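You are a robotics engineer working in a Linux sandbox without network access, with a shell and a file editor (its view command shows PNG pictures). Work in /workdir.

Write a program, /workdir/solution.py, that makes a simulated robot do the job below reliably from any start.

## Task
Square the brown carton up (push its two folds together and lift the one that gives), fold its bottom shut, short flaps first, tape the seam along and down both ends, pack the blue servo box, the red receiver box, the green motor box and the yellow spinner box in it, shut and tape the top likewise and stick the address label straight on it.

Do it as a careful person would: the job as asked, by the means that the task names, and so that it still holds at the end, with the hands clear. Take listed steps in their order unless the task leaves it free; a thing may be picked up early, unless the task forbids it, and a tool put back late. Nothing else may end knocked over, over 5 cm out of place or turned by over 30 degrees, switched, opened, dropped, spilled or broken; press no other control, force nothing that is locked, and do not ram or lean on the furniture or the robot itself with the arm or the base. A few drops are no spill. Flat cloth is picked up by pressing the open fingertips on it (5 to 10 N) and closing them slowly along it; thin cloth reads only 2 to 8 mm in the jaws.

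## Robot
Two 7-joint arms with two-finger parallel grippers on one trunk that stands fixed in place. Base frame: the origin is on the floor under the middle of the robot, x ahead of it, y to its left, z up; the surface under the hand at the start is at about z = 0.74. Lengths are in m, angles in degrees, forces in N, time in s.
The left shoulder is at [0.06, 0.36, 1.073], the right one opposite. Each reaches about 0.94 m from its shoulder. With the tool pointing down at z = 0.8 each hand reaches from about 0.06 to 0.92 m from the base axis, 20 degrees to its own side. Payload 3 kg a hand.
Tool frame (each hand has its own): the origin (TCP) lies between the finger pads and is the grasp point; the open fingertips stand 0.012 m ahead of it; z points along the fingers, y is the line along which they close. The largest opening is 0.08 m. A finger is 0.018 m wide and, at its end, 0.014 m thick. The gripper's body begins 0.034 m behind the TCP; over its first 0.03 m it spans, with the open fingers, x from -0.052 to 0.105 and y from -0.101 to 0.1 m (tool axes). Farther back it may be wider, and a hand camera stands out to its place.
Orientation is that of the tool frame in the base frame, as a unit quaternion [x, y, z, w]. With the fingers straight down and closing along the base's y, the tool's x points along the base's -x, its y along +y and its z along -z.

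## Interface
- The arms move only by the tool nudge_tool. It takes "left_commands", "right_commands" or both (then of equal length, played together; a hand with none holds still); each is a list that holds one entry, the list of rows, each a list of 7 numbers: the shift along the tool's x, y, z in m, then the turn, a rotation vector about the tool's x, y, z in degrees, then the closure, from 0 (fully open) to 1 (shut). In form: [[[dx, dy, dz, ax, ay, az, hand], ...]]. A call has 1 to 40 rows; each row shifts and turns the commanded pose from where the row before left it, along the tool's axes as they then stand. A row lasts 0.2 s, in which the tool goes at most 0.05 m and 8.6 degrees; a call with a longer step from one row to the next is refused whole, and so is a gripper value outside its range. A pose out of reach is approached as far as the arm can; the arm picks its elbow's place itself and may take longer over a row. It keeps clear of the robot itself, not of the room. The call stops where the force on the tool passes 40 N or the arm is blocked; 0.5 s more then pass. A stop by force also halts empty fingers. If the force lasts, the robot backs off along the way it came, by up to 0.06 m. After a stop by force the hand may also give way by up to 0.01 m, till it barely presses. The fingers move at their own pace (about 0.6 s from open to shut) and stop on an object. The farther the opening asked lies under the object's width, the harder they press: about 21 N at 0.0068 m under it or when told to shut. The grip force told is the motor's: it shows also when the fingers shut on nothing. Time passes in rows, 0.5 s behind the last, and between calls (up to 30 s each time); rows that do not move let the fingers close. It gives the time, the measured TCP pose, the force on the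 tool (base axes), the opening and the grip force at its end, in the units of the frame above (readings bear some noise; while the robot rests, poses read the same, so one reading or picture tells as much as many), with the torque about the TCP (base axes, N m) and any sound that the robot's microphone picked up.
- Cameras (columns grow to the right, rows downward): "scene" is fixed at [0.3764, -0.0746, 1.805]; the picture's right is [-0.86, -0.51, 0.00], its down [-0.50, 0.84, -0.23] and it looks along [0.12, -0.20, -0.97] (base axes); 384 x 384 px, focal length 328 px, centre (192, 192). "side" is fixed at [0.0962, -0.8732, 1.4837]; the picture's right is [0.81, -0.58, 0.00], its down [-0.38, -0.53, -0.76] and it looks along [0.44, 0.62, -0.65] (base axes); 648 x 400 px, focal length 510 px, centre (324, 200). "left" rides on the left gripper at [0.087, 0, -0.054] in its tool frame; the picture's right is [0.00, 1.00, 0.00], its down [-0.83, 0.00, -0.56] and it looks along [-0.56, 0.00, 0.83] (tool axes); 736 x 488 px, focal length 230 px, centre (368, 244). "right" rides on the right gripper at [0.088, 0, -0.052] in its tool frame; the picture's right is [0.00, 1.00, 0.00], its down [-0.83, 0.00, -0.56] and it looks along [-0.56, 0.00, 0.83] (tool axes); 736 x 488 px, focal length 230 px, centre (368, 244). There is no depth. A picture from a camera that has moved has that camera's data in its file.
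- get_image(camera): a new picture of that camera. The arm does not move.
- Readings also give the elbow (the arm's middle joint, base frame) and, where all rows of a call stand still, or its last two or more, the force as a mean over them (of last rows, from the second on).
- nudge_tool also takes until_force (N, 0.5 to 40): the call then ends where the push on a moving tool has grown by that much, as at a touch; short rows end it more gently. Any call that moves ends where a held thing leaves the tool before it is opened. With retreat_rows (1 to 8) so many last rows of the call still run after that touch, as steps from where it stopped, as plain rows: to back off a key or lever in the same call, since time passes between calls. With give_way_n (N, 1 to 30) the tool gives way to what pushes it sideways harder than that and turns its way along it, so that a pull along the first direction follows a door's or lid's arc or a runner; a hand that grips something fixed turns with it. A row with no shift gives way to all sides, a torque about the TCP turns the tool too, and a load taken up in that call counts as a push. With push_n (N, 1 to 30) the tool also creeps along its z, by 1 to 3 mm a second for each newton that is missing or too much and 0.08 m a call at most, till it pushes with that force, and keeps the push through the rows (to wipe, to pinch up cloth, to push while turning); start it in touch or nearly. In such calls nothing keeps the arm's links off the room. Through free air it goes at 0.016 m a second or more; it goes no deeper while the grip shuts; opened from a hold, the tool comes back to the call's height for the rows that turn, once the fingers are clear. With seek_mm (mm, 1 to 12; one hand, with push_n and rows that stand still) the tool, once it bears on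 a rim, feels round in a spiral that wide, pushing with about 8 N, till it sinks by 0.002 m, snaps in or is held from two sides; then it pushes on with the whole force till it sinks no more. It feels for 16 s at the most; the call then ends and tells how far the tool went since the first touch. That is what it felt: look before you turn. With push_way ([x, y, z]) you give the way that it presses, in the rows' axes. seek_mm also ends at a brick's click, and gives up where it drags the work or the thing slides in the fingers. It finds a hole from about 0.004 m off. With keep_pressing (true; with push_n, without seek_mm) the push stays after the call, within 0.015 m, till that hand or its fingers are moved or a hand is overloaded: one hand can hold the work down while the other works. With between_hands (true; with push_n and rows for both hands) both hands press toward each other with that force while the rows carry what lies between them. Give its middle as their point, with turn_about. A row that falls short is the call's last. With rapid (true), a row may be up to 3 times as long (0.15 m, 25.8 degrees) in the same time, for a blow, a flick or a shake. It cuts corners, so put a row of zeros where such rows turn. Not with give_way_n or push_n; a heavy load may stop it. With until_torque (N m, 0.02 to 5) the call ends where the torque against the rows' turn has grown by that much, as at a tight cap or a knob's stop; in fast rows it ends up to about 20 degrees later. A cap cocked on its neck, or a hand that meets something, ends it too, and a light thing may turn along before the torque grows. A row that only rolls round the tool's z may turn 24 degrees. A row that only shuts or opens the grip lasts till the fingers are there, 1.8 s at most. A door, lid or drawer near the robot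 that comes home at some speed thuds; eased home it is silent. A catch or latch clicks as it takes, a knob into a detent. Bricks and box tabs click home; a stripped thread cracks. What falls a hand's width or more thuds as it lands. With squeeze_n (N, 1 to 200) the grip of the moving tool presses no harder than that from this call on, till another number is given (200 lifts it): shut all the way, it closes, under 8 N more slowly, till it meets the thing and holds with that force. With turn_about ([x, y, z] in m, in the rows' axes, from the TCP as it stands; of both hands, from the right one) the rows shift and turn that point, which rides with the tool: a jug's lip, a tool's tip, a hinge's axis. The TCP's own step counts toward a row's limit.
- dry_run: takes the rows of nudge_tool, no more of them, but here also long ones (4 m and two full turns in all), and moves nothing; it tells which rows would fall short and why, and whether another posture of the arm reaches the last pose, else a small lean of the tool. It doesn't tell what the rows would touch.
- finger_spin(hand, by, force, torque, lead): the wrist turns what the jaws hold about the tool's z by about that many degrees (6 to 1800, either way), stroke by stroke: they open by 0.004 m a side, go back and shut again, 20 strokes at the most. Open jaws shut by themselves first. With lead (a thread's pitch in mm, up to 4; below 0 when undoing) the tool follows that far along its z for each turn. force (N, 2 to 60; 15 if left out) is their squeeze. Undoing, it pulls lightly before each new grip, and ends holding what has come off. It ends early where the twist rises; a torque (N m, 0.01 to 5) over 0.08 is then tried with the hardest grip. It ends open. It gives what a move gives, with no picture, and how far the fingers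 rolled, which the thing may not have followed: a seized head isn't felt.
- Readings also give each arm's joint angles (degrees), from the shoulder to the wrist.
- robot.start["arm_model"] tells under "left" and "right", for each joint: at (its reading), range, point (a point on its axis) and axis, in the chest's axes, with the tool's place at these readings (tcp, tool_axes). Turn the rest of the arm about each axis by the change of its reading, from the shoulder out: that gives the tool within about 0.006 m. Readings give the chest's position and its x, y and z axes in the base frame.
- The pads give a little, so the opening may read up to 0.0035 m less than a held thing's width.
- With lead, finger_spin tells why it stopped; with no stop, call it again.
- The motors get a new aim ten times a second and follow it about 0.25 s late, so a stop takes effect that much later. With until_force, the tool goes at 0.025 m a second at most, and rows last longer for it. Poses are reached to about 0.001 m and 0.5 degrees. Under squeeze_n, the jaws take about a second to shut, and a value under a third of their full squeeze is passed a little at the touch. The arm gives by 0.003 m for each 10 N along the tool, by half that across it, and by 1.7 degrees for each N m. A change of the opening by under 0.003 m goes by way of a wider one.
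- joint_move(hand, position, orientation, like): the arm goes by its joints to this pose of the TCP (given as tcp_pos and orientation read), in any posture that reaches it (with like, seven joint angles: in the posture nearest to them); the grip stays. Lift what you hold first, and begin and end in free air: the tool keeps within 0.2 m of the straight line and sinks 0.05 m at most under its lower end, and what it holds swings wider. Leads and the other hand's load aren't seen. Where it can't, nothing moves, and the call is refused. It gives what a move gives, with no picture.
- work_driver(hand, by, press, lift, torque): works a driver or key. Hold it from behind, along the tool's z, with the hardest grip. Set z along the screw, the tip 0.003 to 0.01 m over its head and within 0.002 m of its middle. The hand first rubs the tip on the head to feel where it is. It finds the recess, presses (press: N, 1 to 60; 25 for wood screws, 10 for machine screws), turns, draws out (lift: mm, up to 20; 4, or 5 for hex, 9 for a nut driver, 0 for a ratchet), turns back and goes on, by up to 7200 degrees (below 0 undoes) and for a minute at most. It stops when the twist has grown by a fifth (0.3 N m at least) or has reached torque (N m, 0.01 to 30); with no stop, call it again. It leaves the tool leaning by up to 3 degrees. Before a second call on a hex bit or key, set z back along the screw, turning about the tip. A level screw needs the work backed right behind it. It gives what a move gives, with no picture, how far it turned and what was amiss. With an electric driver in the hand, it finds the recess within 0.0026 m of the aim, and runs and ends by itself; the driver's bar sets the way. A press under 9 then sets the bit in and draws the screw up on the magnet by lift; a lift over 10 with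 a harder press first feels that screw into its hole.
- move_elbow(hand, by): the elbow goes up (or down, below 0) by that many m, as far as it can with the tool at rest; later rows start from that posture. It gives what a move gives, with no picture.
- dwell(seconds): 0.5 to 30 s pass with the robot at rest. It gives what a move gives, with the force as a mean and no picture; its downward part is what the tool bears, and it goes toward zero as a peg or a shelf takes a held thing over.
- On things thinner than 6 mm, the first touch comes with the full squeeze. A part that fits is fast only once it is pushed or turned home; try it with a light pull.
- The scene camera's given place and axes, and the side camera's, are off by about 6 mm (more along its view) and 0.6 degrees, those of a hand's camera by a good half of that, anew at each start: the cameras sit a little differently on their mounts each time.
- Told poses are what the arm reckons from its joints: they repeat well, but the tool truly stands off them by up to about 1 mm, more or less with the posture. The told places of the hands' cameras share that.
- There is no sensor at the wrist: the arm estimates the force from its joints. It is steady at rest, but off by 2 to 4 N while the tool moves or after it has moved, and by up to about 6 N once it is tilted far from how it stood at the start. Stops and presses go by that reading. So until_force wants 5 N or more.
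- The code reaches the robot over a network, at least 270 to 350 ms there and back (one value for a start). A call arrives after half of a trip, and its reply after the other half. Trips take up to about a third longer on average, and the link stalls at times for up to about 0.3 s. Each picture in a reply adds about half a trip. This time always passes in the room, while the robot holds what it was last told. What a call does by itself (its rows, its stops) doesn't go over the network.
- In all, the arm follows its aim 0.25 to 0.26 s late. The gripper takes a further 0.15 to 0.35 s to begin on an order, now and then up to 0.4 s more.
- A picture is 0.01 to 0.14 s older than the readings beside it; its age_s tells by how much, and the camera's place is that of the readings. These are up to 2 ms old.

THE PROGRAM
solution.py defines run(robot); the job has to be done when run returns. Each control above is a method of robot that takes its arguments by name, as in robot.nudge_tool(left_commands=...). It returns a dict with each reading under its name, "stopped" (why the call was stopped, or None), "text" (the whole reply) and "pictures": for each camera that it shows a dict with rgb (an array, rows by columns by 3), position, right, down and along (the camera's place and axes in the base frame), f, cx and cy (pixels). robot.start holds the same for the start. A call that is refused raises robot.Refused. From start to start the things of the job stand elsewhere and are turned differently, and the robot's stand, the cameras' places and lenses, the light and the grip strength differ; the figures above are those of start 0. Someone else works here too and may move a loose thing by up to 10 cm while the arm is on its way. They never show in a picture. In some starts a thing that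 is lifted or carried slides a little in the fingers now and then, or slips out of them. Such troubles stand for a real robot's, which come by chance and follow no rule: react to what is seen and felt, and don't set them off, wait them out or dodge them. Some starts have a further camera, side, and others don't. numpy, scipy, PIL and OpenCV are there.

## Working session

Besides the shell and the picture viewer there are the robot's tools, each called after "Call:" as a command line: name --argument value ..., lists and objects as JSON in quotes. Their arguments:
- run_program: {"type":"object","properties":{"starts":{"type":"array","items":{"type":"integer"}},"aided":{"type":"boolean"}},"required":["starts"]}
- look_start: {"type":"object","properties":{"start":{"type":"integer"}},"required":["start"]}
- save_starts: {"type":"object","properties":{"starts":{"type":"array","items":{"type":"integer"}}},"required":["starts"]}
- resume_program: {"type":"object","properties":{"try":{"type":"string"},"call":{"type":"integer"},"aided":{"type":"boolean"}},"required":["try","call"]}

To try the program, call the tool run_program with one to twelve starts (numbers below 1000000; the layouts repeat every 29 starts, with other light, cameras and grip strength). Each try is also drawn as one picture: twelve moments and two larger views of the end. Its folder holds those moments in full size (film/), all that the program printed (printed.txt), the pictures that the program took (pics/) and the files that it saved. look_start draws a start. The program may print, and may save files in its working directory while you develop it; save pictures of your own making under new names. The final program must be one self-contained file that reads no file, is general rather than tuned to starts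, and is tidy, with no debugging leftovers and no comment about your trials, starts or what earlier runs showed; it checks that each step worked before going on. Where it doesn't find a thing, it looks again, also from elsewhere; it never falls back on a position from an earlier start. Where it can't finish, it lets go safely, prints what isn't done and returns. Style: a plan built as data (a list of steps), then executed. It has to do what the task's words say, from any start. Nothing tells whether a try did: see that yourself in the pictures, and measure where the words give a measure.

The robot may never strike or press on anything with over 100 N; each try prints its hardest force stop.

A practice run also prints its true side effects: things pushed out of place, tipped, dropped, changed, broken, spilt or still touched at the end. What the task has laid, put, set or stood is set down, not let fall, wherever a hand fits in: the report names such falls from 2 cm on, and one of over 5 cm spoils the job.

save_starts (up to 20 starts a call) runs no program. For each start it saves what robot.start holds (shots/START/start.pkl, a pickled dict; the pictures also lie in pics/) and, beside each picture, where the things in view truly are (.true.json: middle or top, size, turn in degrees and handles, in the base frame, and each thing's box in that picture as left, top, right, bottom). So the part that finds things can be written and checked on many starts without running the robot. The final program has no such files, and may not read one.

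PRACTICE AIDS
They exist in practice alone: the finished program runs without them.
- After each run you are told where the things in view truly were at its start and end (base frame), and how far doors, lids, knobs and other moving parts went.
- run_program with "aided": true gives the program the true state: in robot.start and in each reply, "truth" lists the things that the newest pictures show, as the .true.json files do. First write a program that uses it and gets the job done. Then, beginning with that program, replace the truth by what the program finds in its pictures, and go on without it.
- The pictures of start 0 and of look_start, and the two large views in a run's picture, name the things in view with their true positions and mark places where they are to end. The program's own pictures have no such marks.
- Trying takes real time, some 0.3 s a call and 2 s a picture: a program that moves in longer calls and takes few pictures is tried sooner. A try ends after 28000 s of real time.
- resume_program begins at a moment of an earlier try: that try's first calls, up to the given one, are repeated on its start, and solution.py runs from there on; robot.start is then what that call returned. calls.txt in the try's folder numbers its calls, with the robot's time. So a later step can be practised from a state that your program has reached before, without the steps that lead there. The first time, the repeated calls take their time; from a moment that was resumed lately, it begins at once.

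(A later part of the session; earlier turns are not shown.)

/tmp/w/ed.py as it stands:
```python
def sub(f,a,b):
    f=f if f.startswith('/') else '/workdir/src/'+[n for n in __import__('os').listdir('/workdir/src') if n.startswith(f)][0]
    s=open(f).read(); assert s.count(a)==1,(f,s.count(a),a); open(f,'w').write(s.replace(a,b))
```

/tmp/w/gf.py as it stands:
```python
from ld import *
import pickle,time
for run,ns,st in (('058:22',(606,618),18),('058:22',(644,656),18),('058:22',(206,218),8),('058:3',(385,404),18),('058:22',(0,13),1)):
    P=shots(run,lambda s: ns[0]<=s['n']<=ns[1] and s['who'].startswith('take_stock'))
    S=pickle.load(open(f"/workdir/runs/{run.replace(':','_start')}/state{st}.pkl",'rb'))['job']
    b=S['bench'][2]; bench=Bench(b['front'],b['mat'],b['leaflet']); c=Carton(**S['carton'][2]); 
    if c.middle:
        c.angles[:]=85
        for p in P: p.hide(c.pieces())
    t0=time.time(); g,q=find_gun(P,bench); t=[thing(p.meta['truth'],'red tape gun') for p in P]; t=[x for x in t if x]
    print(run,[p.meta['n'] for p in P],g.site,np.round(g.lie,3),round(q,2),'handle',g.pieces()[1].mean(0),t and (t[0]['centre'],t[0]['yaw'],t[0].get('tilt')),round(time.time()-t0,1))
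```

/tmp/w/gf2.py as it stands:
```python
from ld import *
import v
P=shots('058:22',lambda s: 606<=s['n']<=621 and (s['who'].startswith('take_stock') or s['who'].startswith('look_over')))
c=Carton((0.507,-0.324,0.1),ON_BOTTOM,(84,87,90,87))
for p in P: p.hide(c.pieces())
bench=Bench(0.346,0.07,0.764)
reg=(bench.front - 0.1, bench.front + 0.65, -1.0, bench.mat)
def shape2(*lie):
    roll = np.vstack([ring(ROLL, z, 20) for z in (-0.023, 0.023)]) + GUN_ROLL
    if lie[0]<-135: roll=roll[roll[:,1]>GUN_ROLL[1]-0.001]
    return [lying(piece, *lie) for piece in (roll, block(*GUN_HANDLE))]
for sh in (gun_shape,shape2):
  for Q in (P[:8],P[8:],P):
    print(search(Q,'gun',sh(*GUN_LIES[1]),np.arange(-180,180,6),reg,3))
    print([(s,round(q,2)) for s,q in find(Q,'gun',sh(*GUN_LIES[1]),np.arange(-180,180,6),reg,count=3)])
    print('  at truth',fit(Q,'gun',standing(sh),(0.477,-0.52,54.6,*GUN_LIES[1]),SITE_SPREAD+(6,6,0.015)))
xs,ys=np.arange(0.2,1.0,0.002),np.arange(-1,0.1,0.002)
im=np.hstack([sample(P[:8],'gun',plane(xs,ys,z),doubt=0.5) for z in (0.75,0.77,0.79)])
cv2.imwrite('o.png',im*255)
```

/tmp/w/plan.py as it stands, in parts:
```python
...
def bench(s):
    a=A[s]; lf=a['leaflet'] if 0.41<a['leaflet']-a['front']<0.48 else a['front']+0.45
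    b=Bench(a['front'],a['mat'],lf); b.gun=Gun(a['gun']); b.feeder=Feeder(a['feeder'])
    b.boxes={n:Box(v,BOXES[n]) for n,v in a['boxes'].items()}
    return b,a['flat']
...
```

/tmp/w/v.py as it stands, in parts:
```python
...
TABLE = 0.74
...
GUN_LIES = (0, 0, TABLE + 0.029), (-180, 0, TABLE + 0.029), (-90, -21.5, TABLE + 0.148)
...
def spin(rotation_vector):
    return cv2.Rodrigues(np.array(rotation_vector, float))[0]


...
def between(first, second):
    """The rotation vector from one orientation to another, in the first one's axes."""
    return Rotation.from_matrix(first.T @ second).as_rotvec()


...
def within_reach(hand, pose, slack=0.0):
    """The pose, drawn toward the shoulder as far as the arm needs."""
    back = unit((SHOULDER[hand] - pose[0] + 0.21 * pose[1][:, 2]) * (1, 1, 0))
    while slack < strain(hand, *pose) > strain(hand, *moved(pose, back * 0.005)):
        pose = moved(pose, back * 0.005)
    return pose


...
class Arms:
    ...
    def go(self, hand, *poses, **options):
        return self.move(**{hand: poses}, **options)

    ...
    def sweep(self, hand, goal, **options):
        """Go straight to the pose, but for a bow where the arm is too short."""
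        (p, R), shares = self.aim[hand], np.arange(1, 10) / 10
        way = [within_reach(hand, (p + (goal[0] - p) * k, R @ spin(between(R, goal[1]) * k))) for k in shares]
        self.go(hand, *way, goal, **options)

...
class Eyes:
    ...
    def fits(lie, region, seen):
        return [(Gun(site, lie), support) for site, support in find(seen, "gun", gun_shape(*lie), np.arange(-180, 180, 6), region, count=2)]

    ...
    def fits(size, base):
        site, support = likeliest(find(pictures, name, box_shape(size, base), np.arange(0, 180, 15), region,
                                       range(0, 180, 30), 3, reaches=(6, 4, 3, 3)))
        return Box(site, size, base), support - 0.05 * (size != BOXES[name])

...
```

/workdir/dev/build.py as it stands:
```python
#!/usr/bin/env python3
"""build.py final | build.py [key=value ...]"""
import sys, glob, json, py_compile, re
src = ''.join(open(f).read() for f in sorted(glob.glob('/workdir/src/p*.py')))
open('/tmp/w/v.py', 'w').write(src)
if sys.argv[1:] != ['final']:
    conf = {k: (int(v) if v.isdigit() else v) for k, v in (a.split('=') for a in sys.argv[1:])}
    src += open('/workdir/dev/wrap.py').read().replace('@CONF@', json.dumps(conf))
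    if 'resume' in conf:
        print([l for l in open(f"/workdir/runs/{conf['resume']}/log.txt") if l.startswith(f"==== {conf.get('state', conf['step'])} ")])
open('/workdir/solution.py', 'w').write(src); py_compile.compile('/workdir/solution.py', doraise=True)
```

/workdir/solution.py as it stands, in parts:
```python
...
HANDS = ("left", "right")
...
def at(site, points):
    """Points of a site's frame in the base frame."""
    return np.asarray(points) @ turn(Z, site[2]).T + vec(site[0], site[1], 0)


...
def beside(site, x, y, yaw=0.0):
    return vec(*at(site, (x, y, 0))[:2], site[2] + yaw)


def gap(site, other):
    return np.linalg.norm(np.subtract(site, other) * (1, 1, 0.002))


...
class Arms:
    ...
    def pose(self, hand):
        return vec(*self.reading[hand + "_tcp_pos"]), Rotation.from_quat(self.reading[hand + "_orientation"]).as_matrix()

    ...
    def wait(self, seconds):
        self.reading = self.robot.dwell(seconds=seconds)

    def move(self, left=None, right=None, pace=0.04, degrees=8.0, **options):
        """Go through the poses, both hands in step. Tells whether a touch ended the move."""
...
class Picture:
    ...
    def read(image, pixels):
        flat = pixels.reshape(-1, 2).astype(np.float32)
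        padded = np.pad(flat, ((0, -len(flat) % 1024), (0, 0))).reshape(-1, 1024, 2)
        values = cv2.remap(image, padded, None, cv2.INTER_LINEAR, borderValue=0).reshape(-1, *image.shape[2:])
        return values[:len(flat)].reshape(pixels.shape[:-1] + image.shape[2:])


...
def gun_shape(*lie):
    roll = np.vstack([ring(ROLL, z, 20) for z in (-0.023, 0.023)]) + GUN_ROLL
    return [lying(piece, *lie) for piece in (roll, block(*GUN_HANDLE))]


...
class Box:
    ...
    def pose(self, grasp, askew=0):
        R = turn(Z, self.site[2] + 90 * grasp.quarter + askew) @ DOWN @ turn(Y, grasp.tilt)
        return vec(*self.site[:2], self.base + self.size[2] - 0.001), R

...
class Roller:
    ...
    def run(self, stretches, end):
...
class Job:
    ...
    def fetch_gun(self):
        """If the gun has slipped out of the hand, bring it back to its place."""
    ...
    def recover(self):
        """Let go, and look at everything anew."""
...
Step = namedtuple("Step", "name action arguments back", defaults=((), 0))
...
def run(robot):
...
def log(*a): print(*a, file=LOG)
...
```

View /tmp/w/o.png

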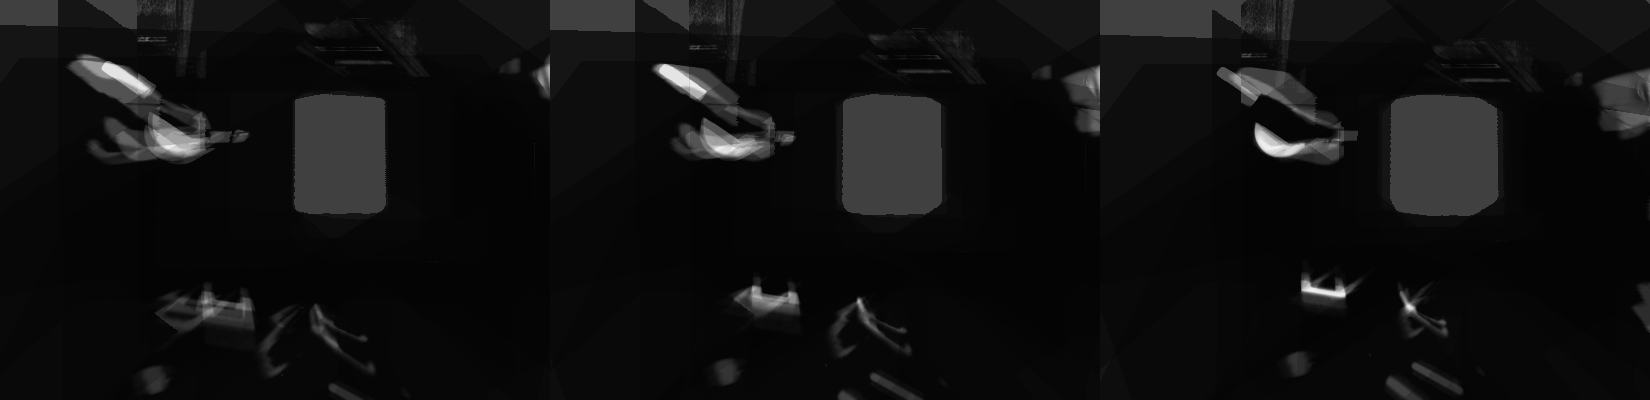

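```bash
cd /tmp/w; sed -i 's/-1.0, bench.mat)/-1.0, bench.mat-0.25)/' gf2.py; sed -i '/^xs,ys/,$d' gf2.py; python3 gf2.py | sed 's/np.float64//g; s/array//g'
```

```text
[([ 0.476, -0.52 , 54.   ]), ([ 0.526, -0.535, 42.   ]), ([ 0.466, -0.475, 60.   ])]
[(([ 0.471, -0.518, 55.632]), (0.4)), (([ 0.472, -0.518, 54.988]), (0.38)), (([ 0.471, -0.476, 60.516]), (0.09))]
  at truth (([   0.47 ,   -0.518,   55.975, -180.657,   -3.431,    0.774]), (0.4767932489451477))
[([ 0.526, -0.535, 42.   ]), ([   0.331,   -0.865, -138.   ]), ([   0.846,   -0.68 , -108.   ])]
[(([ 0.498, -0.513, 49.866]), (0.24)), (([   0.332,   -0.865, -138.1  ]), (0.06)), (([   0.846,   -0.676, -109.359]), (0.09))]
  at truth (([   0.473,   -0.519,   55.52 , -185.078,   -3.314,    0.766]), (0.6763754045307443))
[([ 0.476, -0.52 , 54.   ]), ([ 0.526, -0.535, 42.   ]), ([ 0.431, -0.5  , 66.   ])]
[(([ 0.473, -0.518, 54.771]), (0.36)), (([ 0.474, -0.518, 54.34 ]), (0.36)), (([ 0.472, -0.518, 55.052]), (0.36))]
  at truth (([   0.473,   -0.518,   55.355, -184.756,   -2.975,    0.766]), (0.5294871794871795))
[([ 0.456, -0.51 , 60.   ]), ([   0.391,   -0.88 , -120.   ]), ([ 0.451, -0.555, 54.   ])]
[(([ 0.47 , -0.517, 55.756]), (0.39)), (([   0.392,   -0.881, -118.105]), (0.14)), (([ 0.468, -0.554, 50.927]), (0.2))]
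  at truth (([   0.471,   -0.518,   55.947, -180.985,   -3.336,    0.773]), (0.4673684210526316))
[([ 0.506, -0.52 , 48.   ]), ([   0.356,   -0.885, -132.   ]), ([   0.386,   -0.84 , -132.   ])]
[(([ 0.496, -0.511, 50.489]), (0.23)), (([   0.363,   -0.895, -130.007]), (0.14)), (([   0.403,   -0.85 , -127.393]), (0.11))]
  at truth (([   0.476,   -0.519,   54.96 , -185.575,   -2.552,    0.762]), (0.6296296296296297))
[([ 0.456, -0.51 , 60.   ]), ([   0.371,   -0.885, -126.   ]), ([ 0.506, -0.51 , 48.   ])]
[(([ 0.472, -0.517, 55.131]), (0.32)), (([   0.382,   -0.891, -122.742]), (0.13)), (([ 0.496, -0.511, 50.508]), (0.16))]
  at truth (([   0.473,   -0.519,   55.332, -184.838,   -2.897,    0.766]), (0.503209242618742))
```

```bash
cd /tmp/w; cat > e1.py <<'E'
from ed import sub
sub('p1','GUN_LIES = (0, 0, TABLE + 0.029), (-180, 0, TABLE + 0.029), (-90, -21.5, TABLE + 0.148)','GUN_LIES = (0, 0, TABLE + 0.029), (-184, -3, TABLE + 0.027), (-90, -21.5, TABLE + 0.148)')
sub('p1','''    def sweep(self, hand, goal, **options):
        """Go straight to the pose, but for a bow where the arm is too short."""
        (p, R), shares = self.aim[hand], np.arange(1, 10) / 10
        way = [within_reach(hand, (p + (goal[0] - p) * k, R @ spin(between(R, goal[1]) * k))) for k in shares]
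        self.go(hand, *way, goal, **options)

''','')
sub('p5','''    found = [entry for lie in GUN_LIES for entry in fits(lie, (bench.front - 0.1, bench.front + 0.65, -1.0, bench.mat), pictures)]''',
'''    anywhere = bench.front - 0.1, bench.front + 0.65, -1.0, bench.mat - 0.22
    found = [entry for lie in GUN_LIES for entry in fits(lie, anywhere, pictures)]''')
E
python3 e1.py; /workdir/dev/build.py x=1; python3 gf.py; /workdir/dev/build.py attempts=2 resume=058_start22 step=8 last=9
```

```text
058:22 [607, 608, 610, 611, 613, 614, 616, 617] [ 0.473 -0.518 55.523] [-184.      -3.       0.767] 0.44 handle [ 0.37  -0.726  0.758] ([0.433, -0.663, 0.767], 56.0, 175) 1.3
058:22 [645, 646, 648, 649, 651, 652, 654, 655] [  0.455  -0.598 130.845] [-90.    -21.5     0.888] 0.59 handle [ 0.587 -0.75   0.773] ([0.529, -0.683, 0.789], 131.0, 90) 1.3
058:22 [207, 208, 210, 211, 213, 214] [ 0.706 -0.665 33.812] [0.    0.    0.769] 0.62 handle [ 0.497 -0.765  0.768] ([0.559, -0.701, 0.769], 33.0, 0) 0.1
058:3 [392, 393, 395, 396, 398, 399, 401, 402] [   0.782   -0.322 -138.303] [-90.    -21.5     0.888] 0.6 handle [ 0.932 -0.188  0.773] [] 1.3
058:22 [2, 3, 5, 6, 8, 9, 11, 12] [ 0.697 -0.671  0.36 ] [0.    0.    0.769] 0.65 handle [ 0.467 -0.639  0.768] ([0.554, -0.621, 0.769], 0.0, 0) 0.1
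['==== 8 tape the bottom after call 171 cpu 26\n', '==== 8 tape the bottom after call 214 cpu 30\n', '==== 8 tape the bottom after call 305 cpu 34\n']
```

Call:
resume_program --try "058_start22" --call 171 --aided true

```text
start 22: the program ran to its end; ended at 673 s after 112 calls; force stops 0; side effects: none; picture: runs/066_start22/film.png
truly, at the start (base frame, m): brown carton middle [0.464, -0.247, 0.742], turned -83.0 degrees; blue servo box middle [0.544, -0.061, 0.754], turned 167.0 degrees; brown carton inside top [0.42, -0.252, 0.818], turned -83.0 degrees; red receiver box middle [0.429, 0.011, 0.752], turned 91.0 degrees; green motor box middle [0.685, 0.008, 0.76], turned -169.0 degrees; yellow spinner box middle [0.798, 0.001, 0.758], turned -84.0 degrees; address label middle [0.737, -0.141, 0.815], turned -86.0 degrees; grey sock middle [0.561, 0.13, 0.769], its own corners (two of the hem, then the upper outer ends) [[0.535, 0.095, 0.745], [0.59, 0.147, 0.749], [0.548, 0.166, 0.75], [0.593, 0.171, 0.75]], the middle of its top edge [0.559, 0.091, 0.775], 21% lying open; grey sock middle [0.705, 0.126, 0.771], its own corners (two of the hem, then the upper outer ends) [[0.659, 0.146, 0.743], [0.695, 0.106, 0.754], [0.713, 0.134, 0.741], [0.73, 0.181, 0.742]], the middle of its top edge [0.713, 0.139, 0.83], 22% lying open; brown carton back wall middle [0.482, -0.396, 0.751], turned to 178.0 degrees (shut 90.0, open 0.0); red terry cloth middle [0.627, 0.304, 0.76], its own corners [[0.617, 0.329, 0.743], [0.731, 0.328, 0.743], [0.74, 0.3, 0.743], [0.544, 0.37, 0.743]], 26% lying open; brown carton back top flap middle [0.57, -0.385, 0.751], turned to 0.0 degrees (shut 90.0, open 0.0); brown carton right wall middle [0.485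, -0.426, 0.744], turned to 2.0 degrees (shut 90.0, open 0.0); yellow polishing cloth middle [0.383, 0.151, 0.763], its own corners [[0.462, 0.175, 0.743], [0.442, 0.101, 0.75], [0.401, 0.096, 0.741], [0.357, 0.234, 0.742]], 22% lying open; brown carton back bottom flap middle [0.394, -0.406, 0.751], turned to 0.0 degrees (shut 90.0, open 0.0); brown carton right bottom flap middle [0.401, -0.436, 0.744], turned to -0.0 degrees (shut 90.0, open 0.0)
truly, at the end (base frame, m): brown carton middle [0.522, -0.227, 0.866], turned -175.0 degrees; blue servo box middle [0.544, -0.061, 0.754], turned 167.0 degrees; brown carton inside top [0.529, -0.303, 0.911], turned -175.0 degrees; red receiver box middle [0.429, 0.011, 0.752], turned 91.0 degrees; green motor box middle [0.685, 0.008, 0.76], turned -169.0 degrees; yellow spinner box middle [0.78, 0.028, 0.758], turned -94.0 degrees; address label middle [0.737, -0.141, 0.815], turned -86.0 degrees; red tape gun middle [0.551, -0.613, 0.769], turned 7.0 degrees; brown carton front bottom flap middle [0.525, -0.265, 0.917], turned to 90.3 degrees (shut 90.0, open 0.0); brown carton back top flap middle [0.543, -0.378, 0.778], turned to 1.3 degrees (shut 90.0, open 0.0); brown carton back wall middle [0.543, -0.379, 0.866], turned to 87.6 degrees (shut 90.0, open 0.0); brown carton right bottom flap middle [0.464, -0.308, 0.913], turned to 90.0 degrees (shut 90.0, open 0.0); brown carton left bottom flap middle [0.601, -0.298, 0.913], turned to 90.0 degrees (shut 90.0, open 0.0); glider kit middle [0.668, -0.874, 0.775], turned 2.0 degrees; brown carton back bottom flap middle [0.539, -0.341, 0.917], turned to 90.1 degrees (shut 90.0, open 0.0); brown carton left wall middle [0.639, -0.293, 0.866], turned to 92.4 degrees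 (shut 90.0, open 0.0)
truly, parts that move: brown carton back wall turns from 90 (shut) to 0 (open) degrees: 178 at the start, 45 to 178 on the way, 87.6 at the end; brown carton back top flap turns from 90 (shut) to 0 (open) degrees: 0 at the start, 0 to 1.3 on the way, 1.3 at the end; brown carton right wall turns from 90 (shut) to 0 (open) degrees: 2 at the start, 2 to 135 on the way, 92.4 at the end; brown carton back bottom flap turns from 90 (shut) to 0 (open) degrees: 0 at the start, 0 to 90.3 on the way, 90.1 at the end; brown carton right bottom flap turns from 90 (shut) to 0 (open) degrees: -0 at the start, -0 to 150.6 on the way, 90 at the end; brown carton left bottom flap turns from 90 (shut) to 0 (open) degrees: 0 at the start, 0 to 149.8 on the way, 90 at the end; brown carton right top flap turns from 90 (shut) to 0 (open) degrees: -0 at the start, -0 to -0 on the way, -0 at the end; brown carton front bottom flap turns from 90 (shut) to 0 (open) degrees: 0.1 at the start, 0.1 to 90.3 on the way, 90.3 at the end
While trying to tape the bottom: stopped in row 11 (right hand): the held thing left the tool; the commanded pose is now the measured one
While trying to tape the bottom: the tape gun slipped out
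While trying to let go: stopped in row 1 (right hand): the held thing left the tool; the commanded pose is now the measured one
Not done: tape the bottom; have the tape gun back in its place
```

```bash
cd /tmp/w; Q=1 W=260 ./l 066:22 171 290 | cut -c1-260
```

```text
[172] shut_long_flaps:1651 t420 |L 603,-224,1056 F0,3,1 w0.0 q11,46,48,76,-16,46,-36 |R 612,-375,1057 F-0,0,0 w0.0 q-19,6,8,114,30,70,-117 ## C[541,-226,866 y-175 t90] Bb=52 Bt=1 Bw=93 Fb=52 Ft=1 Lb=89 Lw=87 Rb=89 Rw=87 
   FIT card 542,-300 4.5 q0.60 d -1,4 1.0
[175] shut_long_flaps:1653 t426 |L 607,-262,934 F-3,5,8 w0.0 q19,59,41,71,-20,38,-36 |R 611,-339,934 F-2,-4,8 w0.0 q-22,15,18,122,32,53,-120 ## C[541,-227,866 y-175 t90] Bb=90 Fb=90 Ft=0 Lb=90 Lt=-0 Rb=90 
[176] tape:1818 t427 |L 607,-262,940 F-0,4,3 w0.0 q19,58,42,70,-20,38,-36 ## C[541,-226,866 y-175 t90] Fb=82 
[177] tape:1820 t430 |L 481,-303,941 F2,2,2 w24.2 q53,40,6,89,-32,26,46 ## C[528,-227,866 y-175 t90] Bw=88 Fb=84 Lw=92 Rt=-0 Rw=92 
[178] tape:1821 t432 |L 481,-304,934 F0,4,10 w24.0 q54,40,5,89,-32,26,46 ## Fb=90 
[179] tape:1822 t433 |R 611,-337,959 F-0,0,-1 w0.0 q-22,12,18,122,32,56,-119 ## C[528,-228,866 y-175 t90] 
[180] take_gun:1750 t438 |R 450,-620,1100 F0,1,-2 w0.0 q-39,-15,5,131,1,64,-35
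[181] joint take_gun:1750 t440 |L 481,-304,934 F-0,2,8 w24.1 q54,40,5,89,-32,26,46 |R 450,-620,1100 F-1,0,-2 w0.0 q-0,-17,-31,130,-10,65,-26
[182] take_gun:1752 t444 |R 509,-640,937 F-0,-0,-0 w56.3 q0,9,-32,130,7,42,-37
   FIT gun 696,-672 0.2 q0.68 d -1,-1 -0.2
[184] home_in:1433 t446 |R 509,-640,837 F-2,-0,-0 w56.3 q-5,22,-26,131,19,30,-46 ## gun[554,-621,769 y0 t0] 
   FIT gun 695,-671 0.4 q0.73 d -1,1 0.2
[186] home_in:1433 t450 |R 508,-640,777 F-0,0,-1 w56.3 q-8,31,-21,129,26,24,-51
[187] take_gun:1755 t452 |R 507,-639,777 F-2,1,1 w21.8 q-8,31,-21,129,26,24,-51
   SLIDE red 0.7,1.4 -0.6 q0.90
[189] carry_gun:1761 t456 |R 552,-580,856 F-2,-1,1 w0.0 q-6,23,-22,122,30,49,-32 STOP stopped in row 11 (right hand): the held thing left the tool ## Bb=88 Fb=88 gun[582,-609,769 y-1 t0] 
   TROUBLE Trouble('stopped in row 11 (right hand): the held thing left the tool')
   peak 11 
==== 99 find the things again after call 189 cpu 3
[190] dwell let_go:1915 t458 |L 481,-304,936 F-1,1,5 w24.2 q54,40,5,89,-32,26,46 |R 551,-580,855 F-3,-0,-1 w0.0 q-6,23,-22,122,30,49,-32
[191] draw_off:1909 t460 |L 470,-296,971 F-1,1,-0 w24.0 q53,35,6,92,-31,28,45 ## C[523,-228,866 y-176 t90] Bb=53 Fb=56 Lb=89 Rb=89 
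[192] draw_off:1910 t465 |L 350,349,1098 F-0,-0,0 w24.0 q18,-51,-13,157,-11,74,13 ## Bt=0 
[193] joint draw_off:1910 t467 |L 350,350,1100 F-1,0,0 w24.0 q1,-50,1,157,1,73,1 |R 552,-579,855 F1,0,0 w0.0 q-6,23,-22,122,30,49,-32
[194] draw_off:1907 t468 |R 552,-579,855 F0,0,0 w12.0 q-6,23,-22,122,30,49,-32
[195] draw_off:1909 t470 |R 551,-586,894 F0,1,-1 w12.0 q-5,19,-24,122,27,53,-30
[196] draw_off:1910 t473 |R 450,-619,1101 F-0,1,-2 w12.0 q-7,-17,-25,130,-8,65,-27 ## Fb=53 
[197] joint draw_off:1910 t475 |L 350,350,1100 F-0,1,0 w24.0 q1,-50,1,157,1,73,1 |R 450,-620,1100 F-1,2,1 w12.0 q-33,-15,-1,131,-0,64,-34
[198] see_carton:1407 t481 |L 499,-193,1053 F-0,1,1 w80.0 q31,24,24,93,-8,53,-12 |R 588,-414,1054 F-0,-0,-2 w79.8 q-13,1,4,119,11,66,-125 ## Ft=1 
   SEE 531,-307 y4.1 a90,90,55,59 sk1 q0.58 err -1.0,-2.4 y0.1 true 89,89,53,53
[201] take_stock:1373 t488 |L 535,-1,1098 F-1,0,1 w80.0 q23,7,14,107,1,65,24 |R 522,-500,1088 F1,0,-1 w79.8 q-19,-9,3,125,-1,70,-16
[204] take_stock:1373 t492 |L 500,18,1008 F0,2,0 w80.0 q23,-2,15,140,1,18,-1 |R 530,-573,1004 F-1,-1,-0 w79.8 q-18,-5,-10,139,31,37,-79
[207] take_stock:1373 t497 |L 630,23,999 F-0,0,2 w80.0 q24,40,10,69,-6,93,-1 |R 649,-568,996 F-0,0,0 w79.8 q-11,26,-4,92,-17,78,-43
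[210] take_stock:1373 t501 |L 660,40,1073 F-2,1,-1 w80.0 q10,24,20,88,-5,68,-60 |R 580,-571,1070 F-1,-1,-1 w79.8 q-24,3,1,115,2,63,-114
   STOCK front 0.346 mat 0.070 leaflet 0.764 carton 531,-307,4 gun 722,-664,-1 [0.    0.    0.769] feeder 736,-141,4 blue 543,-61,168 h28 z740 red 429,10,92 h24 z740 green 684,8,191 h40 z740 yellow 779,28,82 h36 z740
   peak 5 
==== 8 tape the bottom after call 212 cpu 5
[213] fetch_gun:1803 t509 |L 351,350,1100 F1,1,-0 w80.0 q-8,-50,8,157,7,74,-4
[214] joint fetch_gun:1803 t510 |L 350,350,1100 F1,2,0 w80.0 q0,-50,1,157,1,73,1 |R 581,-572,1070 F-0,-0,-1 w79.8 q-24,3,1,115,2,63,-114
[215] take_gun:1750 t515 |R 451,-620,1099 F-1,0,-0 w79.8 q-32,-15,-2,131,-0,64,-34
[216] joint take_gun:1750 t517 |L 350,350,1100 F-1,1,1 w80.0 q0,-50,1,157,1,73,1 |R 450,-620,1100 F-1,-2,-0 w79.8 q0,-17,-31,130,-10,65,-26
[217] take_gun:1752 t521 |R 535,-626,937 F-1,0,0 w55.8 q1,12,-31,127,9,43,-34
   FIT gun 723,-664 -1.4 q0.65 d 0,-0 0.1
[219] home_in:1433 t523 |R 536,-627,837 F-1,-2,0 w55.8 q-4,24,-24,128,19,32,-41
   FIT gun 721,-663 -1.3 q0.71 d -2,1 0.1
[221] home_in:1433 t527 |R 535,-626,776 F-1,0,-2 w55.8 q-6,32,-20,126,25,26,-46
[222] take_gun:1755 t529 |R 535,-626,777 F0,-1,-0 w21.8 q-6,32,-20,126,25,26,-46
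[223] carry_gun:1761 t534 |R 508,-640,807 F-0,-0,-5 w21.8 q-7,26,-23,130,22,27,-48 ## gun[556,-622,799 y0 t0] 
[224] lay_gun:1769 t536 |R 508,-639,777 F-2,-0,1 w21.8 q-9,31,-20,129,25,24,-50 ## gun[555,-621,769 y0 t0] 
[225] lay_gun:1771 t538 |R 508,-640,777 F-0,-1,-3 w55.9 q-9,31,-20,129,25,24,-50 ## gun[556,-622,769 y0 t0] 
[226] lay_gun:1774 t541 |R 508,-639,927 F-0,-1,0 w55.9 q-1,10,-30,131,8,40,-38
[227] shut_long_flaps:1651 t548 |L 590,-226,1057 F-0,3,0 w0.0 q32,35,18,80,14,44,-50 |R 602,-378,1057 F-2,1,-1 w0.0 q6,5,-17,116,32,72,-119
   FIT card 529,-302 4.0 q0.53 d -2,5 -0.2
[230] shut_long_flaps:1653 t554 |L 593,-264,934 F-3,4,8 w0.0 q36,50,17,74,11,35,-50 |R 599,-341,934 F-2,-2,10 w0.0 q10,14,-16,124,41,57,-127 ## C[524,-229,866 y-176 t90] Bb=90 Bt=1 Fb=90 Lb=90 Rb=90 
[231] tape:1818 t555 |L 593,-264,940 F-2,4,3 w0.0 q36,49,17,74,11,36,-50 ## C[524,-229,867 y-176 t90] Fb=82 
[232] tape:1820 t558 |L 469,-307,941 F2,3,4 w24.2 q80,42,-25,91,4,23,26 ## C[522,-229,866 y-176 t90] Fb=84 
[233] tape:1821 t560 |L 468,-308,934 F1,4,12 w24.2 q80,42,-24,91,4,22,26 ## Fb=90 
[234] tape:1822 t561 |R 598,-340,959 F-0,1,-2 w0.0 q10,11,-16,123,39,59,-125 ## C[522,-230,866 y-176 t90] 
[235] take_gun:1750 t566 |R 450,-620,1100 F-1,-0,-1 w0.0 q-10,-16,-22,131,-6,64,-28
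[236] joint take_gun:1750 t568 |L 468,-308,934 F1,2,12 w24.1 q80,42,-24,91,4,22,26 |R 450,-620,1100 F0,-0,-0 w0.0 q-2,-17,-30,130,-9,65,-26 ## C[522,-229,866 y-176 t90] 
[237] take_gun:1752 t571 |R 507,-639,936 F-0,-0,0 w56.3 q-1,9,-31,131,7,42,-37 ## C[522,-230,866 y-176 t90] 
   FIT gun 697,-674 0.0 q0.67 d 2,-2 -0.3
[239] home_in:1433 t574 |R 510,-641,837 F-2,-0,1 w56.3 q-3,23,-27,130,20,31,-46
   FIT gun 698,-672 0.4 q0.74 d 1,1 0.4
[241] home_in:1433 t577 |R 511,-641,777 F-1,1,1 w56.3 q-8,31,-21,128,26,24,-51 ## C[521,-230,866 y-176 t90] 
[242] take_gun:1755 t580 |R 511,-641,777 F-0,0,0 w21.8 q-8,31,-21,128,26,24,-51 ## gun[556,-623,769 y1 t0] 
   SLIDE red 1.5,1.8 -0.4 q0.87
[244] carry_gun:1761 t586 |R 625,-471,960 F-1,-0,-6 w21.8 q-8,25,-17,104,46,83,4 ## gun[667,-480,936 y-39 t45] 
[245] carry_gun:1761 t591 |R 739,-299,1139 F-2,-0,-5 w21.8 q-10,37,-6,80,84,108,74 ## gun[746,-291,1091 y-175 t90] 
[246] get_i tape:1827 ## gun[746,-291,1091 y-177 t90] 
   SLIDE red -1.1,-0.5 0.5 q0.91
[247] tape:1827 t594 |R 757,-296,1026 F-2,0,-3 w21.8 q-8,49,-7,74,84,107,77 ## gun[756,-289,977 y-174 t89] 
[248] get_i tape:1827 ## gun[755,-289,976 y-174 t89] 
   SLIDE red -0.1,-0.1 -0.2 q0.90
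[249] tape:1827 t598 |R 741,-298,1042 F5,0,-4 w22.6 q-8,44,-7,80,84,107,74 <heard: rip> ## C[521,-231,867 y-176 t90] gun[742,-290,993 y-176 t90] 
[250] get_i tape:1827 ## gun[742,-289,993 y-175 t90] 
   SLIDE red 0.7,-0.2 -0.5 q0.91
[251] tape:1827 t600 |R 741,-298,1076 F3,0,-5 w22.6 q-9,41,-7,81,84,107,77 <heard: rip> ## gun[742,-289,1027 y-176 t90] 
   SLIDE red 0.5,-0.4 -0.2 q0.90
[253] tape:1827 t608 |R 680,-302,1114 F-1,1,1 w21.8 q-10,28,-7,96,81,108,59 <heard: rip> ## C[521,-231,866 y-176 t90] gun[692,-293,1067 y-173 t90] 
[254] get_i tape:1827 ## gun[692,-293,1067 y-174 t90] 
   SLIDE red -1.5,0.3 -0.1 q0.89
[255] tape:1827 t610 |R 667,-303,1116 F-0,1,7 w21.8 q-10,26,-7,99,80,108,56 ## gun[681,-293,1068 y-175 t90] 
   SLIDE red -1.0,-0.2 -0.1 q0.90
[257] tape:1827 t613 |R 634,-304,1118 F-1,0,5 w21.8 q-10,20,-8,107,79,108,50 <heard: rip> ## gun[651,-294,1073 y-16 t90] 
[258] get_i tape:1827 ## gun[651,-295,1072 y-17 t90] 
   SLIDE red -2.3,0.3 0.1 q0.92
[259] tape:1827 t616 |R 587,-308,1120 F1,1,4 w21.8 q-11,14,-8,116,76,108,43 <heard: rip> ## gun[608,-299,1076 y-1 t90] 
[260] tape:1828 t619 |L 462,-228,997 F-0,2,1 w24.0 q82,25,-28,110,-1,20,25 ## C[521,-230,866 y-176 t90] gun[608,-299,1075 y0 t90] 
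[261] tape:1830 t622 |L 526,-240,943 F0,1,2 w0.0 q9,48,50,103,19,4,-69 ## gun[607,-299,1075 y-1 t90] 
[262] tape:1831 t623 |L 526,-240,934 F0,1,13 w0.0 q9,49,50,103,18,3,-69 ## gun[607,-299,1075 y-2 t90] 
   SLIDE red -0.5,-0.6 -0.7 q0.93
[264] tape:1832 t626 |R 540,-311,1121 F-1,1,6 w21.8 q-12,7,-9,125,74,109,38 <heard: rip> ## gun[562,-301,1077 y6 t90] 
[265] get_i tape:1832 ## gun[562,-301,1077 y7 t90] 
   SLIDE red -0.0,-1.0 -0.6 q1.00
[266] tape:1832 t629 |R 487,-314,1121 F1,1,2 w21.8 q-13,0,-10,134,70,110,33 <heard: rip, rip> ## gun[511,-304,1078 y5 t90] 
   SLIDE red 0.0,-0.3 -0.6 q0.84
[268] tape:1832 t633 |R 365,-324,1111 F-0,-1,3 w21.8 q-17,-17,-16,152,60,111,11 <heard: rip, rip> ## gun[401,-313,1079 y4 t90] 
   SLIDE red -0.2,-0.5 -0.6 q0.97
[270] tape:1832 t639 |R 295,-329,1066 F-5,1,-4 w22.0 q-20,-20,-21,162,50,110,-16 <heard: rip> ## gun[340,-317,1047 y5 t90] 
[271] tape:1832 t644 |R 251,-332,1009 F-8,0,-3 w22.1 q-20,-14,-27,167,42,106,-47 ## C[523,-229,866 y-175 t90] Ft=2 gun[300,-320,1008 y4 t90] 
   SLIDE red -0.3,0.1 -0.2 q1.00
[273] tape:1832 t646 |R 251,-333,997 F-5,1,-4 w22.1 q-19,-12,-27,167,42,105,-50 <heard: rip> ## gun[299,-321,996 y4 t90] 
   SLIDE red -0.2,-0.2 -0.2 q0.99
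[275] tape:1832 t649 |R 252,-332,970 F-7,-1,-4 w22.1 q-18,-5,-26,166,43,102,-55 <heard: rip> ## C[524,-229,866 y-175 t90] gun[301,-320,969 y4 t90] 
   SLIDE red 0.3,-0.2 -0.3 q0.98
[277] tape:1832 t656 |R 281,-331,1040 F-0,2,-5 w22.1 q-20,-18,-23,164,47,108,-7 ## C[524,-230,866 y-175 t90] Ft=1 gun[320,-320,1012 y4 t90] 
[278] get_i tape:1832 ## gun[320,-319,1012 y4 t90] 
   SLIDE red -0.3,0.1 -0.3 q0.91
[279] tape:1832 t659 |R 293,-330,1150 F-2,1,-6 w22.1 q-21,-34,-21,160,53,116,20 <heard: snap> ## gun[329,-319,1117 y4 t90] 
[280] tape:1833 t662 |L 514,-91,1082 F2,2,1 w0.0 q-37,27,84,125,28,17,-73 ## C[522,-227,866 y-175 t90] Ft=2 gun[329,-319,1116 y4 t90] 
[281] carry_gun:1761 t670 |R 510,-640,806 F-1,-1,-1 w0.0 q-11,26,-19,130,19,26,-46 ## gun[551,-613,769 y7 t0] 
   TROUBLE Trouble('the tape gun slipped out')
   peak 13 
==== 99 let go after call 281 cpu 9
[282] dwell let_go:1915 t671 |L 515,-91,1082 F0,3,0 w0.0 q-37,27,84,125,28,17,-73 |R 510,-640,806 F-2,0,-0 w0.0 q-11,26,-19,130,19,26,-46
[283] draw_off:1907 t672 |L 515,-91,1082 F1,3,0 w12.0 q-37,27,84,125,28,17,-73 STOP stopped in row 1 (right hand): the held thing left the tool
   TROUBLE Trouble('stopped in row 1 (right hand): the held thing left the tool')
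   peak 3 
```

View /workdir/runs/066_start22/film.png

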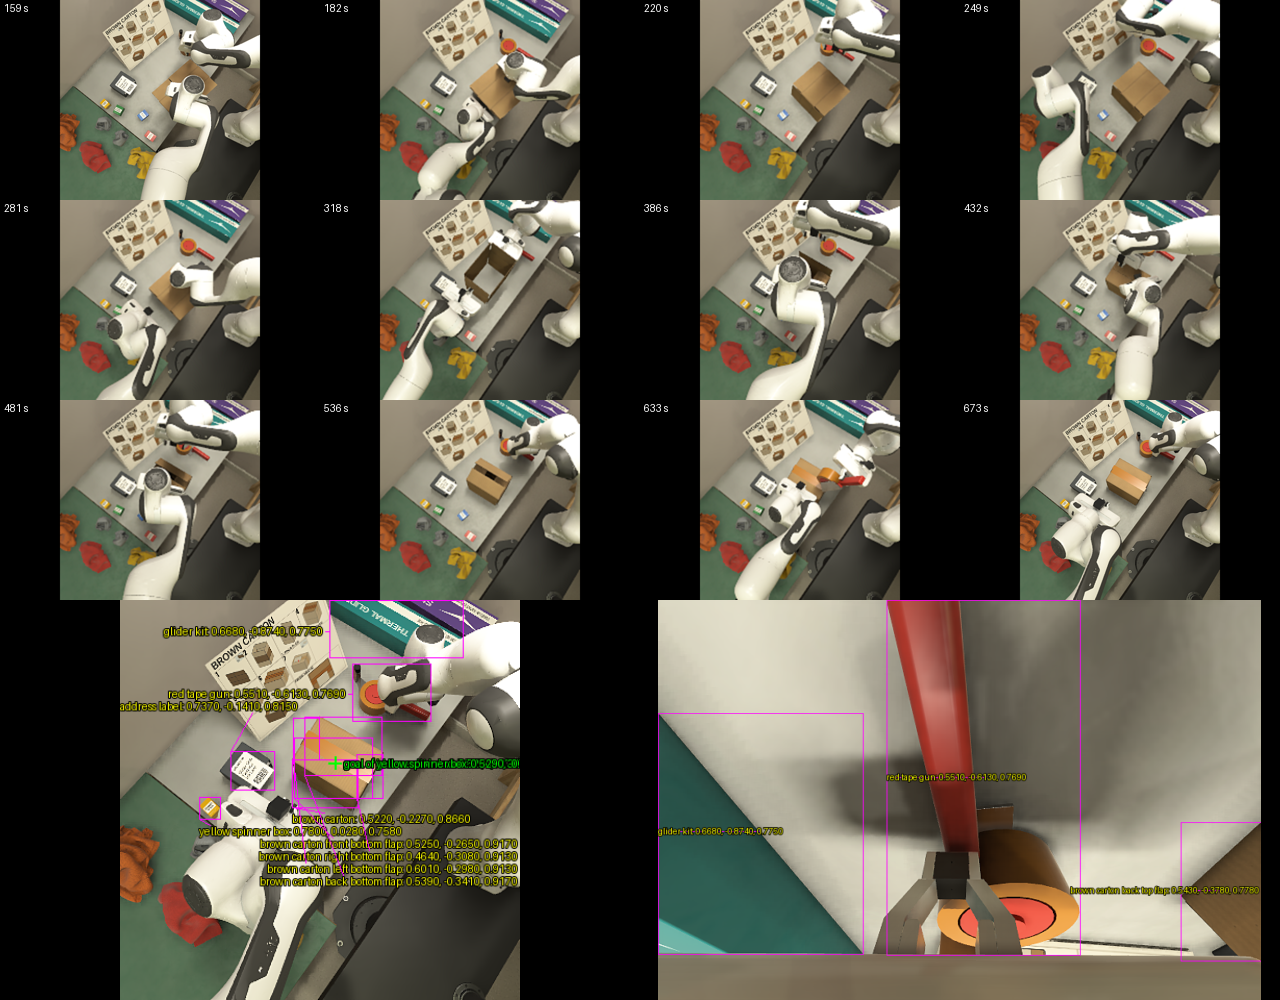

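```bash
cd /tmp/w; cat > e1.py <<'E'
from ed import sub
sub('p6','''        laden = self.laden
        self.arms.wait(1)
''','''        laden = self.laden
        with contextlib.suppress(Trouble):
            self.arms.move(*([self.arms.aim[hand]] * 5 for hand in HANDS))
''')
sub('p6','''        if not self.gun_home:
            return
        bench, gun = self.bench, self.bench.gun
''','''        bench, gun = self.bench, self.bench.gun
        if not self.gun_home or (not gun.quarter and gap(gun.middle(), self.gun_home.middle()) < 0.025):
            return
''')
sub('p4','''    def pieces(self):
        return [at(self.site, piece) for piece in gun_shape(*self.lie)]
''','''    def middle(self):
        return beside(self.site, -0.14, 0.05)

    def pieces(self):
        return [at(self.site, piece) for piece in gun_shape(*self.lie)]
''')
sub('p7','ATTEMPTS = 5','ATTEMPTS = 7')
E
python3 e1.py
cat > /workdir/dev/exp.py <<'E'
#!/usr/bin/env python3
"""exp.py TRY STEP file [key=value ...] : dev build whose run() loads a state and calls experiment(job) of the file"""
import sys,subprocess
t,step,f=sys.argv[1:4]
subprocess.run(['/workdir/dev/build.py','attempts=1',f'resume={t}',f'step={step}']+sys.argv[4:])
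s=open('/workdir/solution.py').read()+'\n'+open(f).read()+f'\nPLAN[{step}:]=[Step("experiment",experiment)]\n'
open('/workdir/solution.py','w').write(s)
E
cat > x1.py <<'E'
def experiment(job):
    arms = job.arms
    arms.aim = {h: arms.pose(h) for h in HANDS}; arms.opening = {h: 0.08 for h in HANDS}
    job.gun_home = job.bench.gun
    job.carton.angles[:] = 90
    for k in range(3):
        try:
            job.recover()
            job.fetch_gun()
            break
        except (Trouble, arms.robot.Refused) as e:
            log('   TROUBLE', e)
E
/workdir/dev/exp.py 058_start22 19 x1.py state=18; grep -E "^====|TROUBLE" /workdir/runs/058_start22/log.txt | tail -22;  grep -E "^====|TROUBLE" /workdir/runs/058_start3/log.txt | tail -12
```

```text
['==== 18 tape the top after call 524 cpu 41\n', '==== 18 tape the top after call 621 cpu 44\n']
==== 8 tape the bottom after call 305 cpu 34
==== 9 turn the carton over after call 390 cpu 38
==== 10 spread the top's long flaps after call 404 cpu 39
==== 11 spread the top's short flaps after call 413 cpu 39
==== 12 pack the blue servo box after call 429 cpu 39
==== 13 pack the red receiver box after call 445 cpu 39
==== 14 pack the green motor box after call 461 cpu 40
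==== 15 pack the yellow spinner box after call 477 cpu 40
==== 16 fold the top's short flaps after call 494 cpu 40
==== 17 fold the top's long flaps after call 514 cpu 41
==== 18 tape the top after call 524 cpu 41
   TROUBLE Trouble('stopped in row 20 (right hand): the held thing left the tool; the commanded pose is now the measured one')
==== 99 find the things again after call 593 cpu 43
==== 18 tape the top after call 621 cpu 44
   TROUBLE Trouble('stopped in row 21 (right hand): the force on the tool passed its limit at 49 N (the readings are from after the stop); the commanded pose is 
==== 99 find the things again after call 632 cpu 46
   TROUBLE Trouble("the tape gun isn't found")
==== 99 find the things again after call 659 cpu 47
   TROUBLE Trouble("the tape gun isn't found")
==== 99 find the things again after call 685 cpu 48
   TROUBLE Trouble("the tape gun isn't found")
==== 99 let go after call 711 cpu 50
==== 17 fold the top's long flaps after call 336 cpu 29
==== 18 tape the top after call 346 cpu 29
   TROUBLE Trouble('stopped in row 1 (right hand): the held thing left the tool; the commanded pose is now the measured one')
==== 99 find the things again after call 379 cpu 31
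   TROUBLE Trouble("the tape gun isn't found")
==== 99 find the things again after call 406 cpu 32
   TROUBLE Trouble("the tape gun isn't found")
==== 99 find the things again after call 432 cpu 33
   TROUBLE Trouble("the tape gun isn't found")
==== 99 find the things again after call 458 cpu 35
   TROUBLE Trouble("the tape gun isn't found")
==== 99 let go after call 484 cpu 36
```

Call:
resume_program --try "058_start22" --call 621 --aided true

```text
start 22: the program ran to its end; ended at 1623 s after 65 calls; force stops 5, the hardest at 56 N; side effects: none; picture: runs/067_start22/film.png
truly, at the start (base frame, m): brown carton middle [0.464, -0.247, 0.742], turned -83.0 degrees; blue servo box middle [0.544, -0.061, 0.754], turned 167.0 degrees; brown carton inside top [0.42, -0.252, 0.818], turned -83.0 degrees; red receiver box middle [0.429, 0.011, 0.752], turned 91.0 degrees; green motor box middle [0.685, 0.008, 0.76], turned -169.0 degrees; yellow spinner box middle [0.798, 0.001, 0.758], turned -84.0 degrees; address label middle [0.737, -0.141, 0.815], turned -86.0 degrees; grey sock middle [0.561, 0.13, 0.769], its own corners (two of the hem, then the upper outer ends) [[0.535, 0.095, 0.745], [0.59, 0.147, 0.749], [0.548, 0.166, 0.75], [0.593, 0.171, 0.75]], the middle of its top edge [0.559, 0.091, 0.775], 21% lying open; grey sock middle [0.705, 0.126, 0.771], its own corners (two of the hem, then the upper outer ends) [[0.659, 0.146, 0.743], [0.695, 0.106, 0.754], [0.713, 0.134, 0.741], [0.73, 0.181, 0.742]], the middle of its top edge [0.713, 0.139, 0.83], 22% lying open; brown carton back wall middle [0.482, -0.396, 0.751], turned to 178.0 degrees (shut 90.0, open 0.0); red terry cloth middle [0.627, 0.304, 0.76], its own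 corners [[0.617, 0.329, 0.743], [0.731, 0.328, 0.743], [0.74, 0.3, 0.743], [0.544, 0.37, 0.743]], 26% lying open; brown carton back top flap middle [0.57, -0.385, 0.751], turned to 0.0 degrees (shut 90.0, open 0.0); brown carton right wall middle [0.485, -0.426, 0.744], turned to 2.0 degrees (shut 90.0, open 0.0); yellow polishing cloth middle [0.383, 0.151, 0.763], its own corners [[0.462, 0.175, 0.743], [0.442, 0.101, 0.75], [0.401, 0.096, 0.741], [0.357, 0.234, 0.742]], 22% lying open; brown carton back bottom flap middle [0.394, -0.406, 0.751], turned to 0.0 degrees (shut 90.0, open 0.0); brown carton right bottom flap middle [0.401, -0.436, 0.744], turned to -0.0 degrees (shut 90.0, open 0.0)
truly, at the end (base frame, m): brown carton middle [0.469, -0.404, 0.742], turned 1.0 degrees; blue servo box middle [0.544, -0.061, 0.754], turned 167.0 degrees; brown carton inside top [0.47, -0.449, 0.818], turned 1.0 degrees; red receiver box middle [0.429, 0.011, 0.752], turned 91.0 degrees; green motor box middle [0.685, 0.008, 0.76], turned -169.0 degrees; yellow spinner box middle [0.78, 0.028, 0.758], turned -94.0 degrees; address label middle [0.737, -0.141, 0.815], turned -86.0 degrees; red tape gun middle [0.564, -0.623, 0.769], turned 1.0 degrees; brown carton back bottom flap middle [0.472, -0.479, 0.865], turned to 51.7 degrees (shut 90.0, open 0.0); brown carton right bottom flap middle [0.54, -0.451, 0.819], turned to 87.5 degrees (shut 90.0, open 0.0); brown carton front bottom flap middle [0.471, -0.479, 0.771], turned to 50.9 degrees (shut 90.0, open 0.0); brown carton back wall middle [0.47, -0.404, 0.895], turned to 90.5 degrees (shut 90.0, open 0.0); brown carton left bottom flap middle [0.402, -0.454, 0.818], turned to 87.4 degrees (shut 90.0, open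 0.0); brown carton right wall middle [0.577, -0.402, 0.819], turned to 89.5 degrees (shut 90.0, open 0.0); glider kit middle [0.668, -0.874, 0.775], turned 2.0 degrees; brown carton back top flap middle [0.469, -0.321, 0.875], turned to 31.5 degrees (shut 90.0, open 0.0)
truly, parts that move: brown carton back wall turns from 90 (shut) to 0 (open) degrees: 178 at the start, 87.6 to 178 on the way, 90.5 at the end; brown carton back top flap turns from 90 (shut) to 0 (open) degrees: 0 at the start, 0 to 59.3 on the way, 31.5 at the end; brown carton right wall turns from 90 (shut) to 0 (open) degrees: 2 at the start, 2 to 92.4 on the way, 89.5 at the end; brown carton back bottom flap turns from 90 (shut) to 0 (open) degrees: 0 at the start, 0 to 90.3 on the way, 51.7 at the end; brown carton right bottom flap turns from 90 (shut) to 0 (open) degrees: -0 at the start, -0 to 90 on the way, 87.5 at the end; brown carton front bottom flap turns from 90 (shut) to 0 (open) degrees: 52.4 at the start, 50.9 to 90.3 on the way, 50.9 at the end; brown carton left bottom flap turns from 90 (shut) to 0 (open) degrees: 89 at the start, 87.1 to 90 on the way, 87.4 at the end; brown carton left wall turns from 90 (shut) to 0 (open) degrees: 87.4 at the start, 87.4 to 92.4 on the way, 89.5 at the end
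The carton is packed, taped and labelled.
```

```bash
cd /tmp/w; grep -E "^====|TROUBLE|SEE|STOCK|STOP" /workdir/runs/067_start22/log.txt | cut -c1-200; head -30 /workdir/runs/067_start22/calls.txt; ls /workdir/runs/067_start22
```

```text
==== 19 experiment after call 524 cpu 1
   SEE 500,-316 y-1.0 a90,90,90,90 sk-2 q0.40 err 30.9,87.7 y-2.0 true 87,90,52,32 BAD
   TROUBLE the carton isn't found
   SEE 500,-316 y-1.0 a90,90,90,90 sk-2 q0.39 err 30.9,87.7 y-2.0 true 87,90,52,32 BAD
   TROUBLE the carton isn't found
   SEE 470,-357 y1.3 a7,11,-78,82 sk-0 q0.43 err 0.8,46.6 y0.3 true 87,11,52,32 BAD
   STOCK front 0.346 mat 0.070 leaflet 0.764 carton 470,-357,1 gun 588,-695,-10 [0.    0.    0.769] feeder 736,-141,4 blue* 502,-284,-359 h28 z747 red* 502,-350,91 h24 z747 green* 504,-353,-180 h40 z7
1 3.1 s nudge_tool
2 3.5 s get_image
3 4.0 s get_image
4 7.4 s nudge_tool
5 7.8 s get_image
6 8.3 s get_image
7 11.8 s nudge_tool
8 12.1 s get_image
9 12.6 s get_image
10 16.0 s nudge_tool
11 16.4 s get_image
12 16.9 s get_image
13 38.1 s nudge_tool
14 38.4 s get_image
15 39.8 s nudge_tool
16 40.1 s get_image
17 42.3 s nudge_tool
18 44.3 s nudge_tool
19 45.7 s nudge_tool
20 49.6 s nudge_tool
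21 50.8 s nudge_tool
22 52.9 s nudge_tool
23 54.3 s nudge_tool
24 55.9 s nudge_tool
25 56.2 s get_image
26 61.7 s nudge_tool
27 62.0 s get_image
28 62.6 s get_image
29 68.2 s nudge_tool
30 68.5 s get_image
calls.txt
film
film.png
log.txt
pics
printed.txt
shots.pkl
solution.py
state19.pkl
state20.pkl
```

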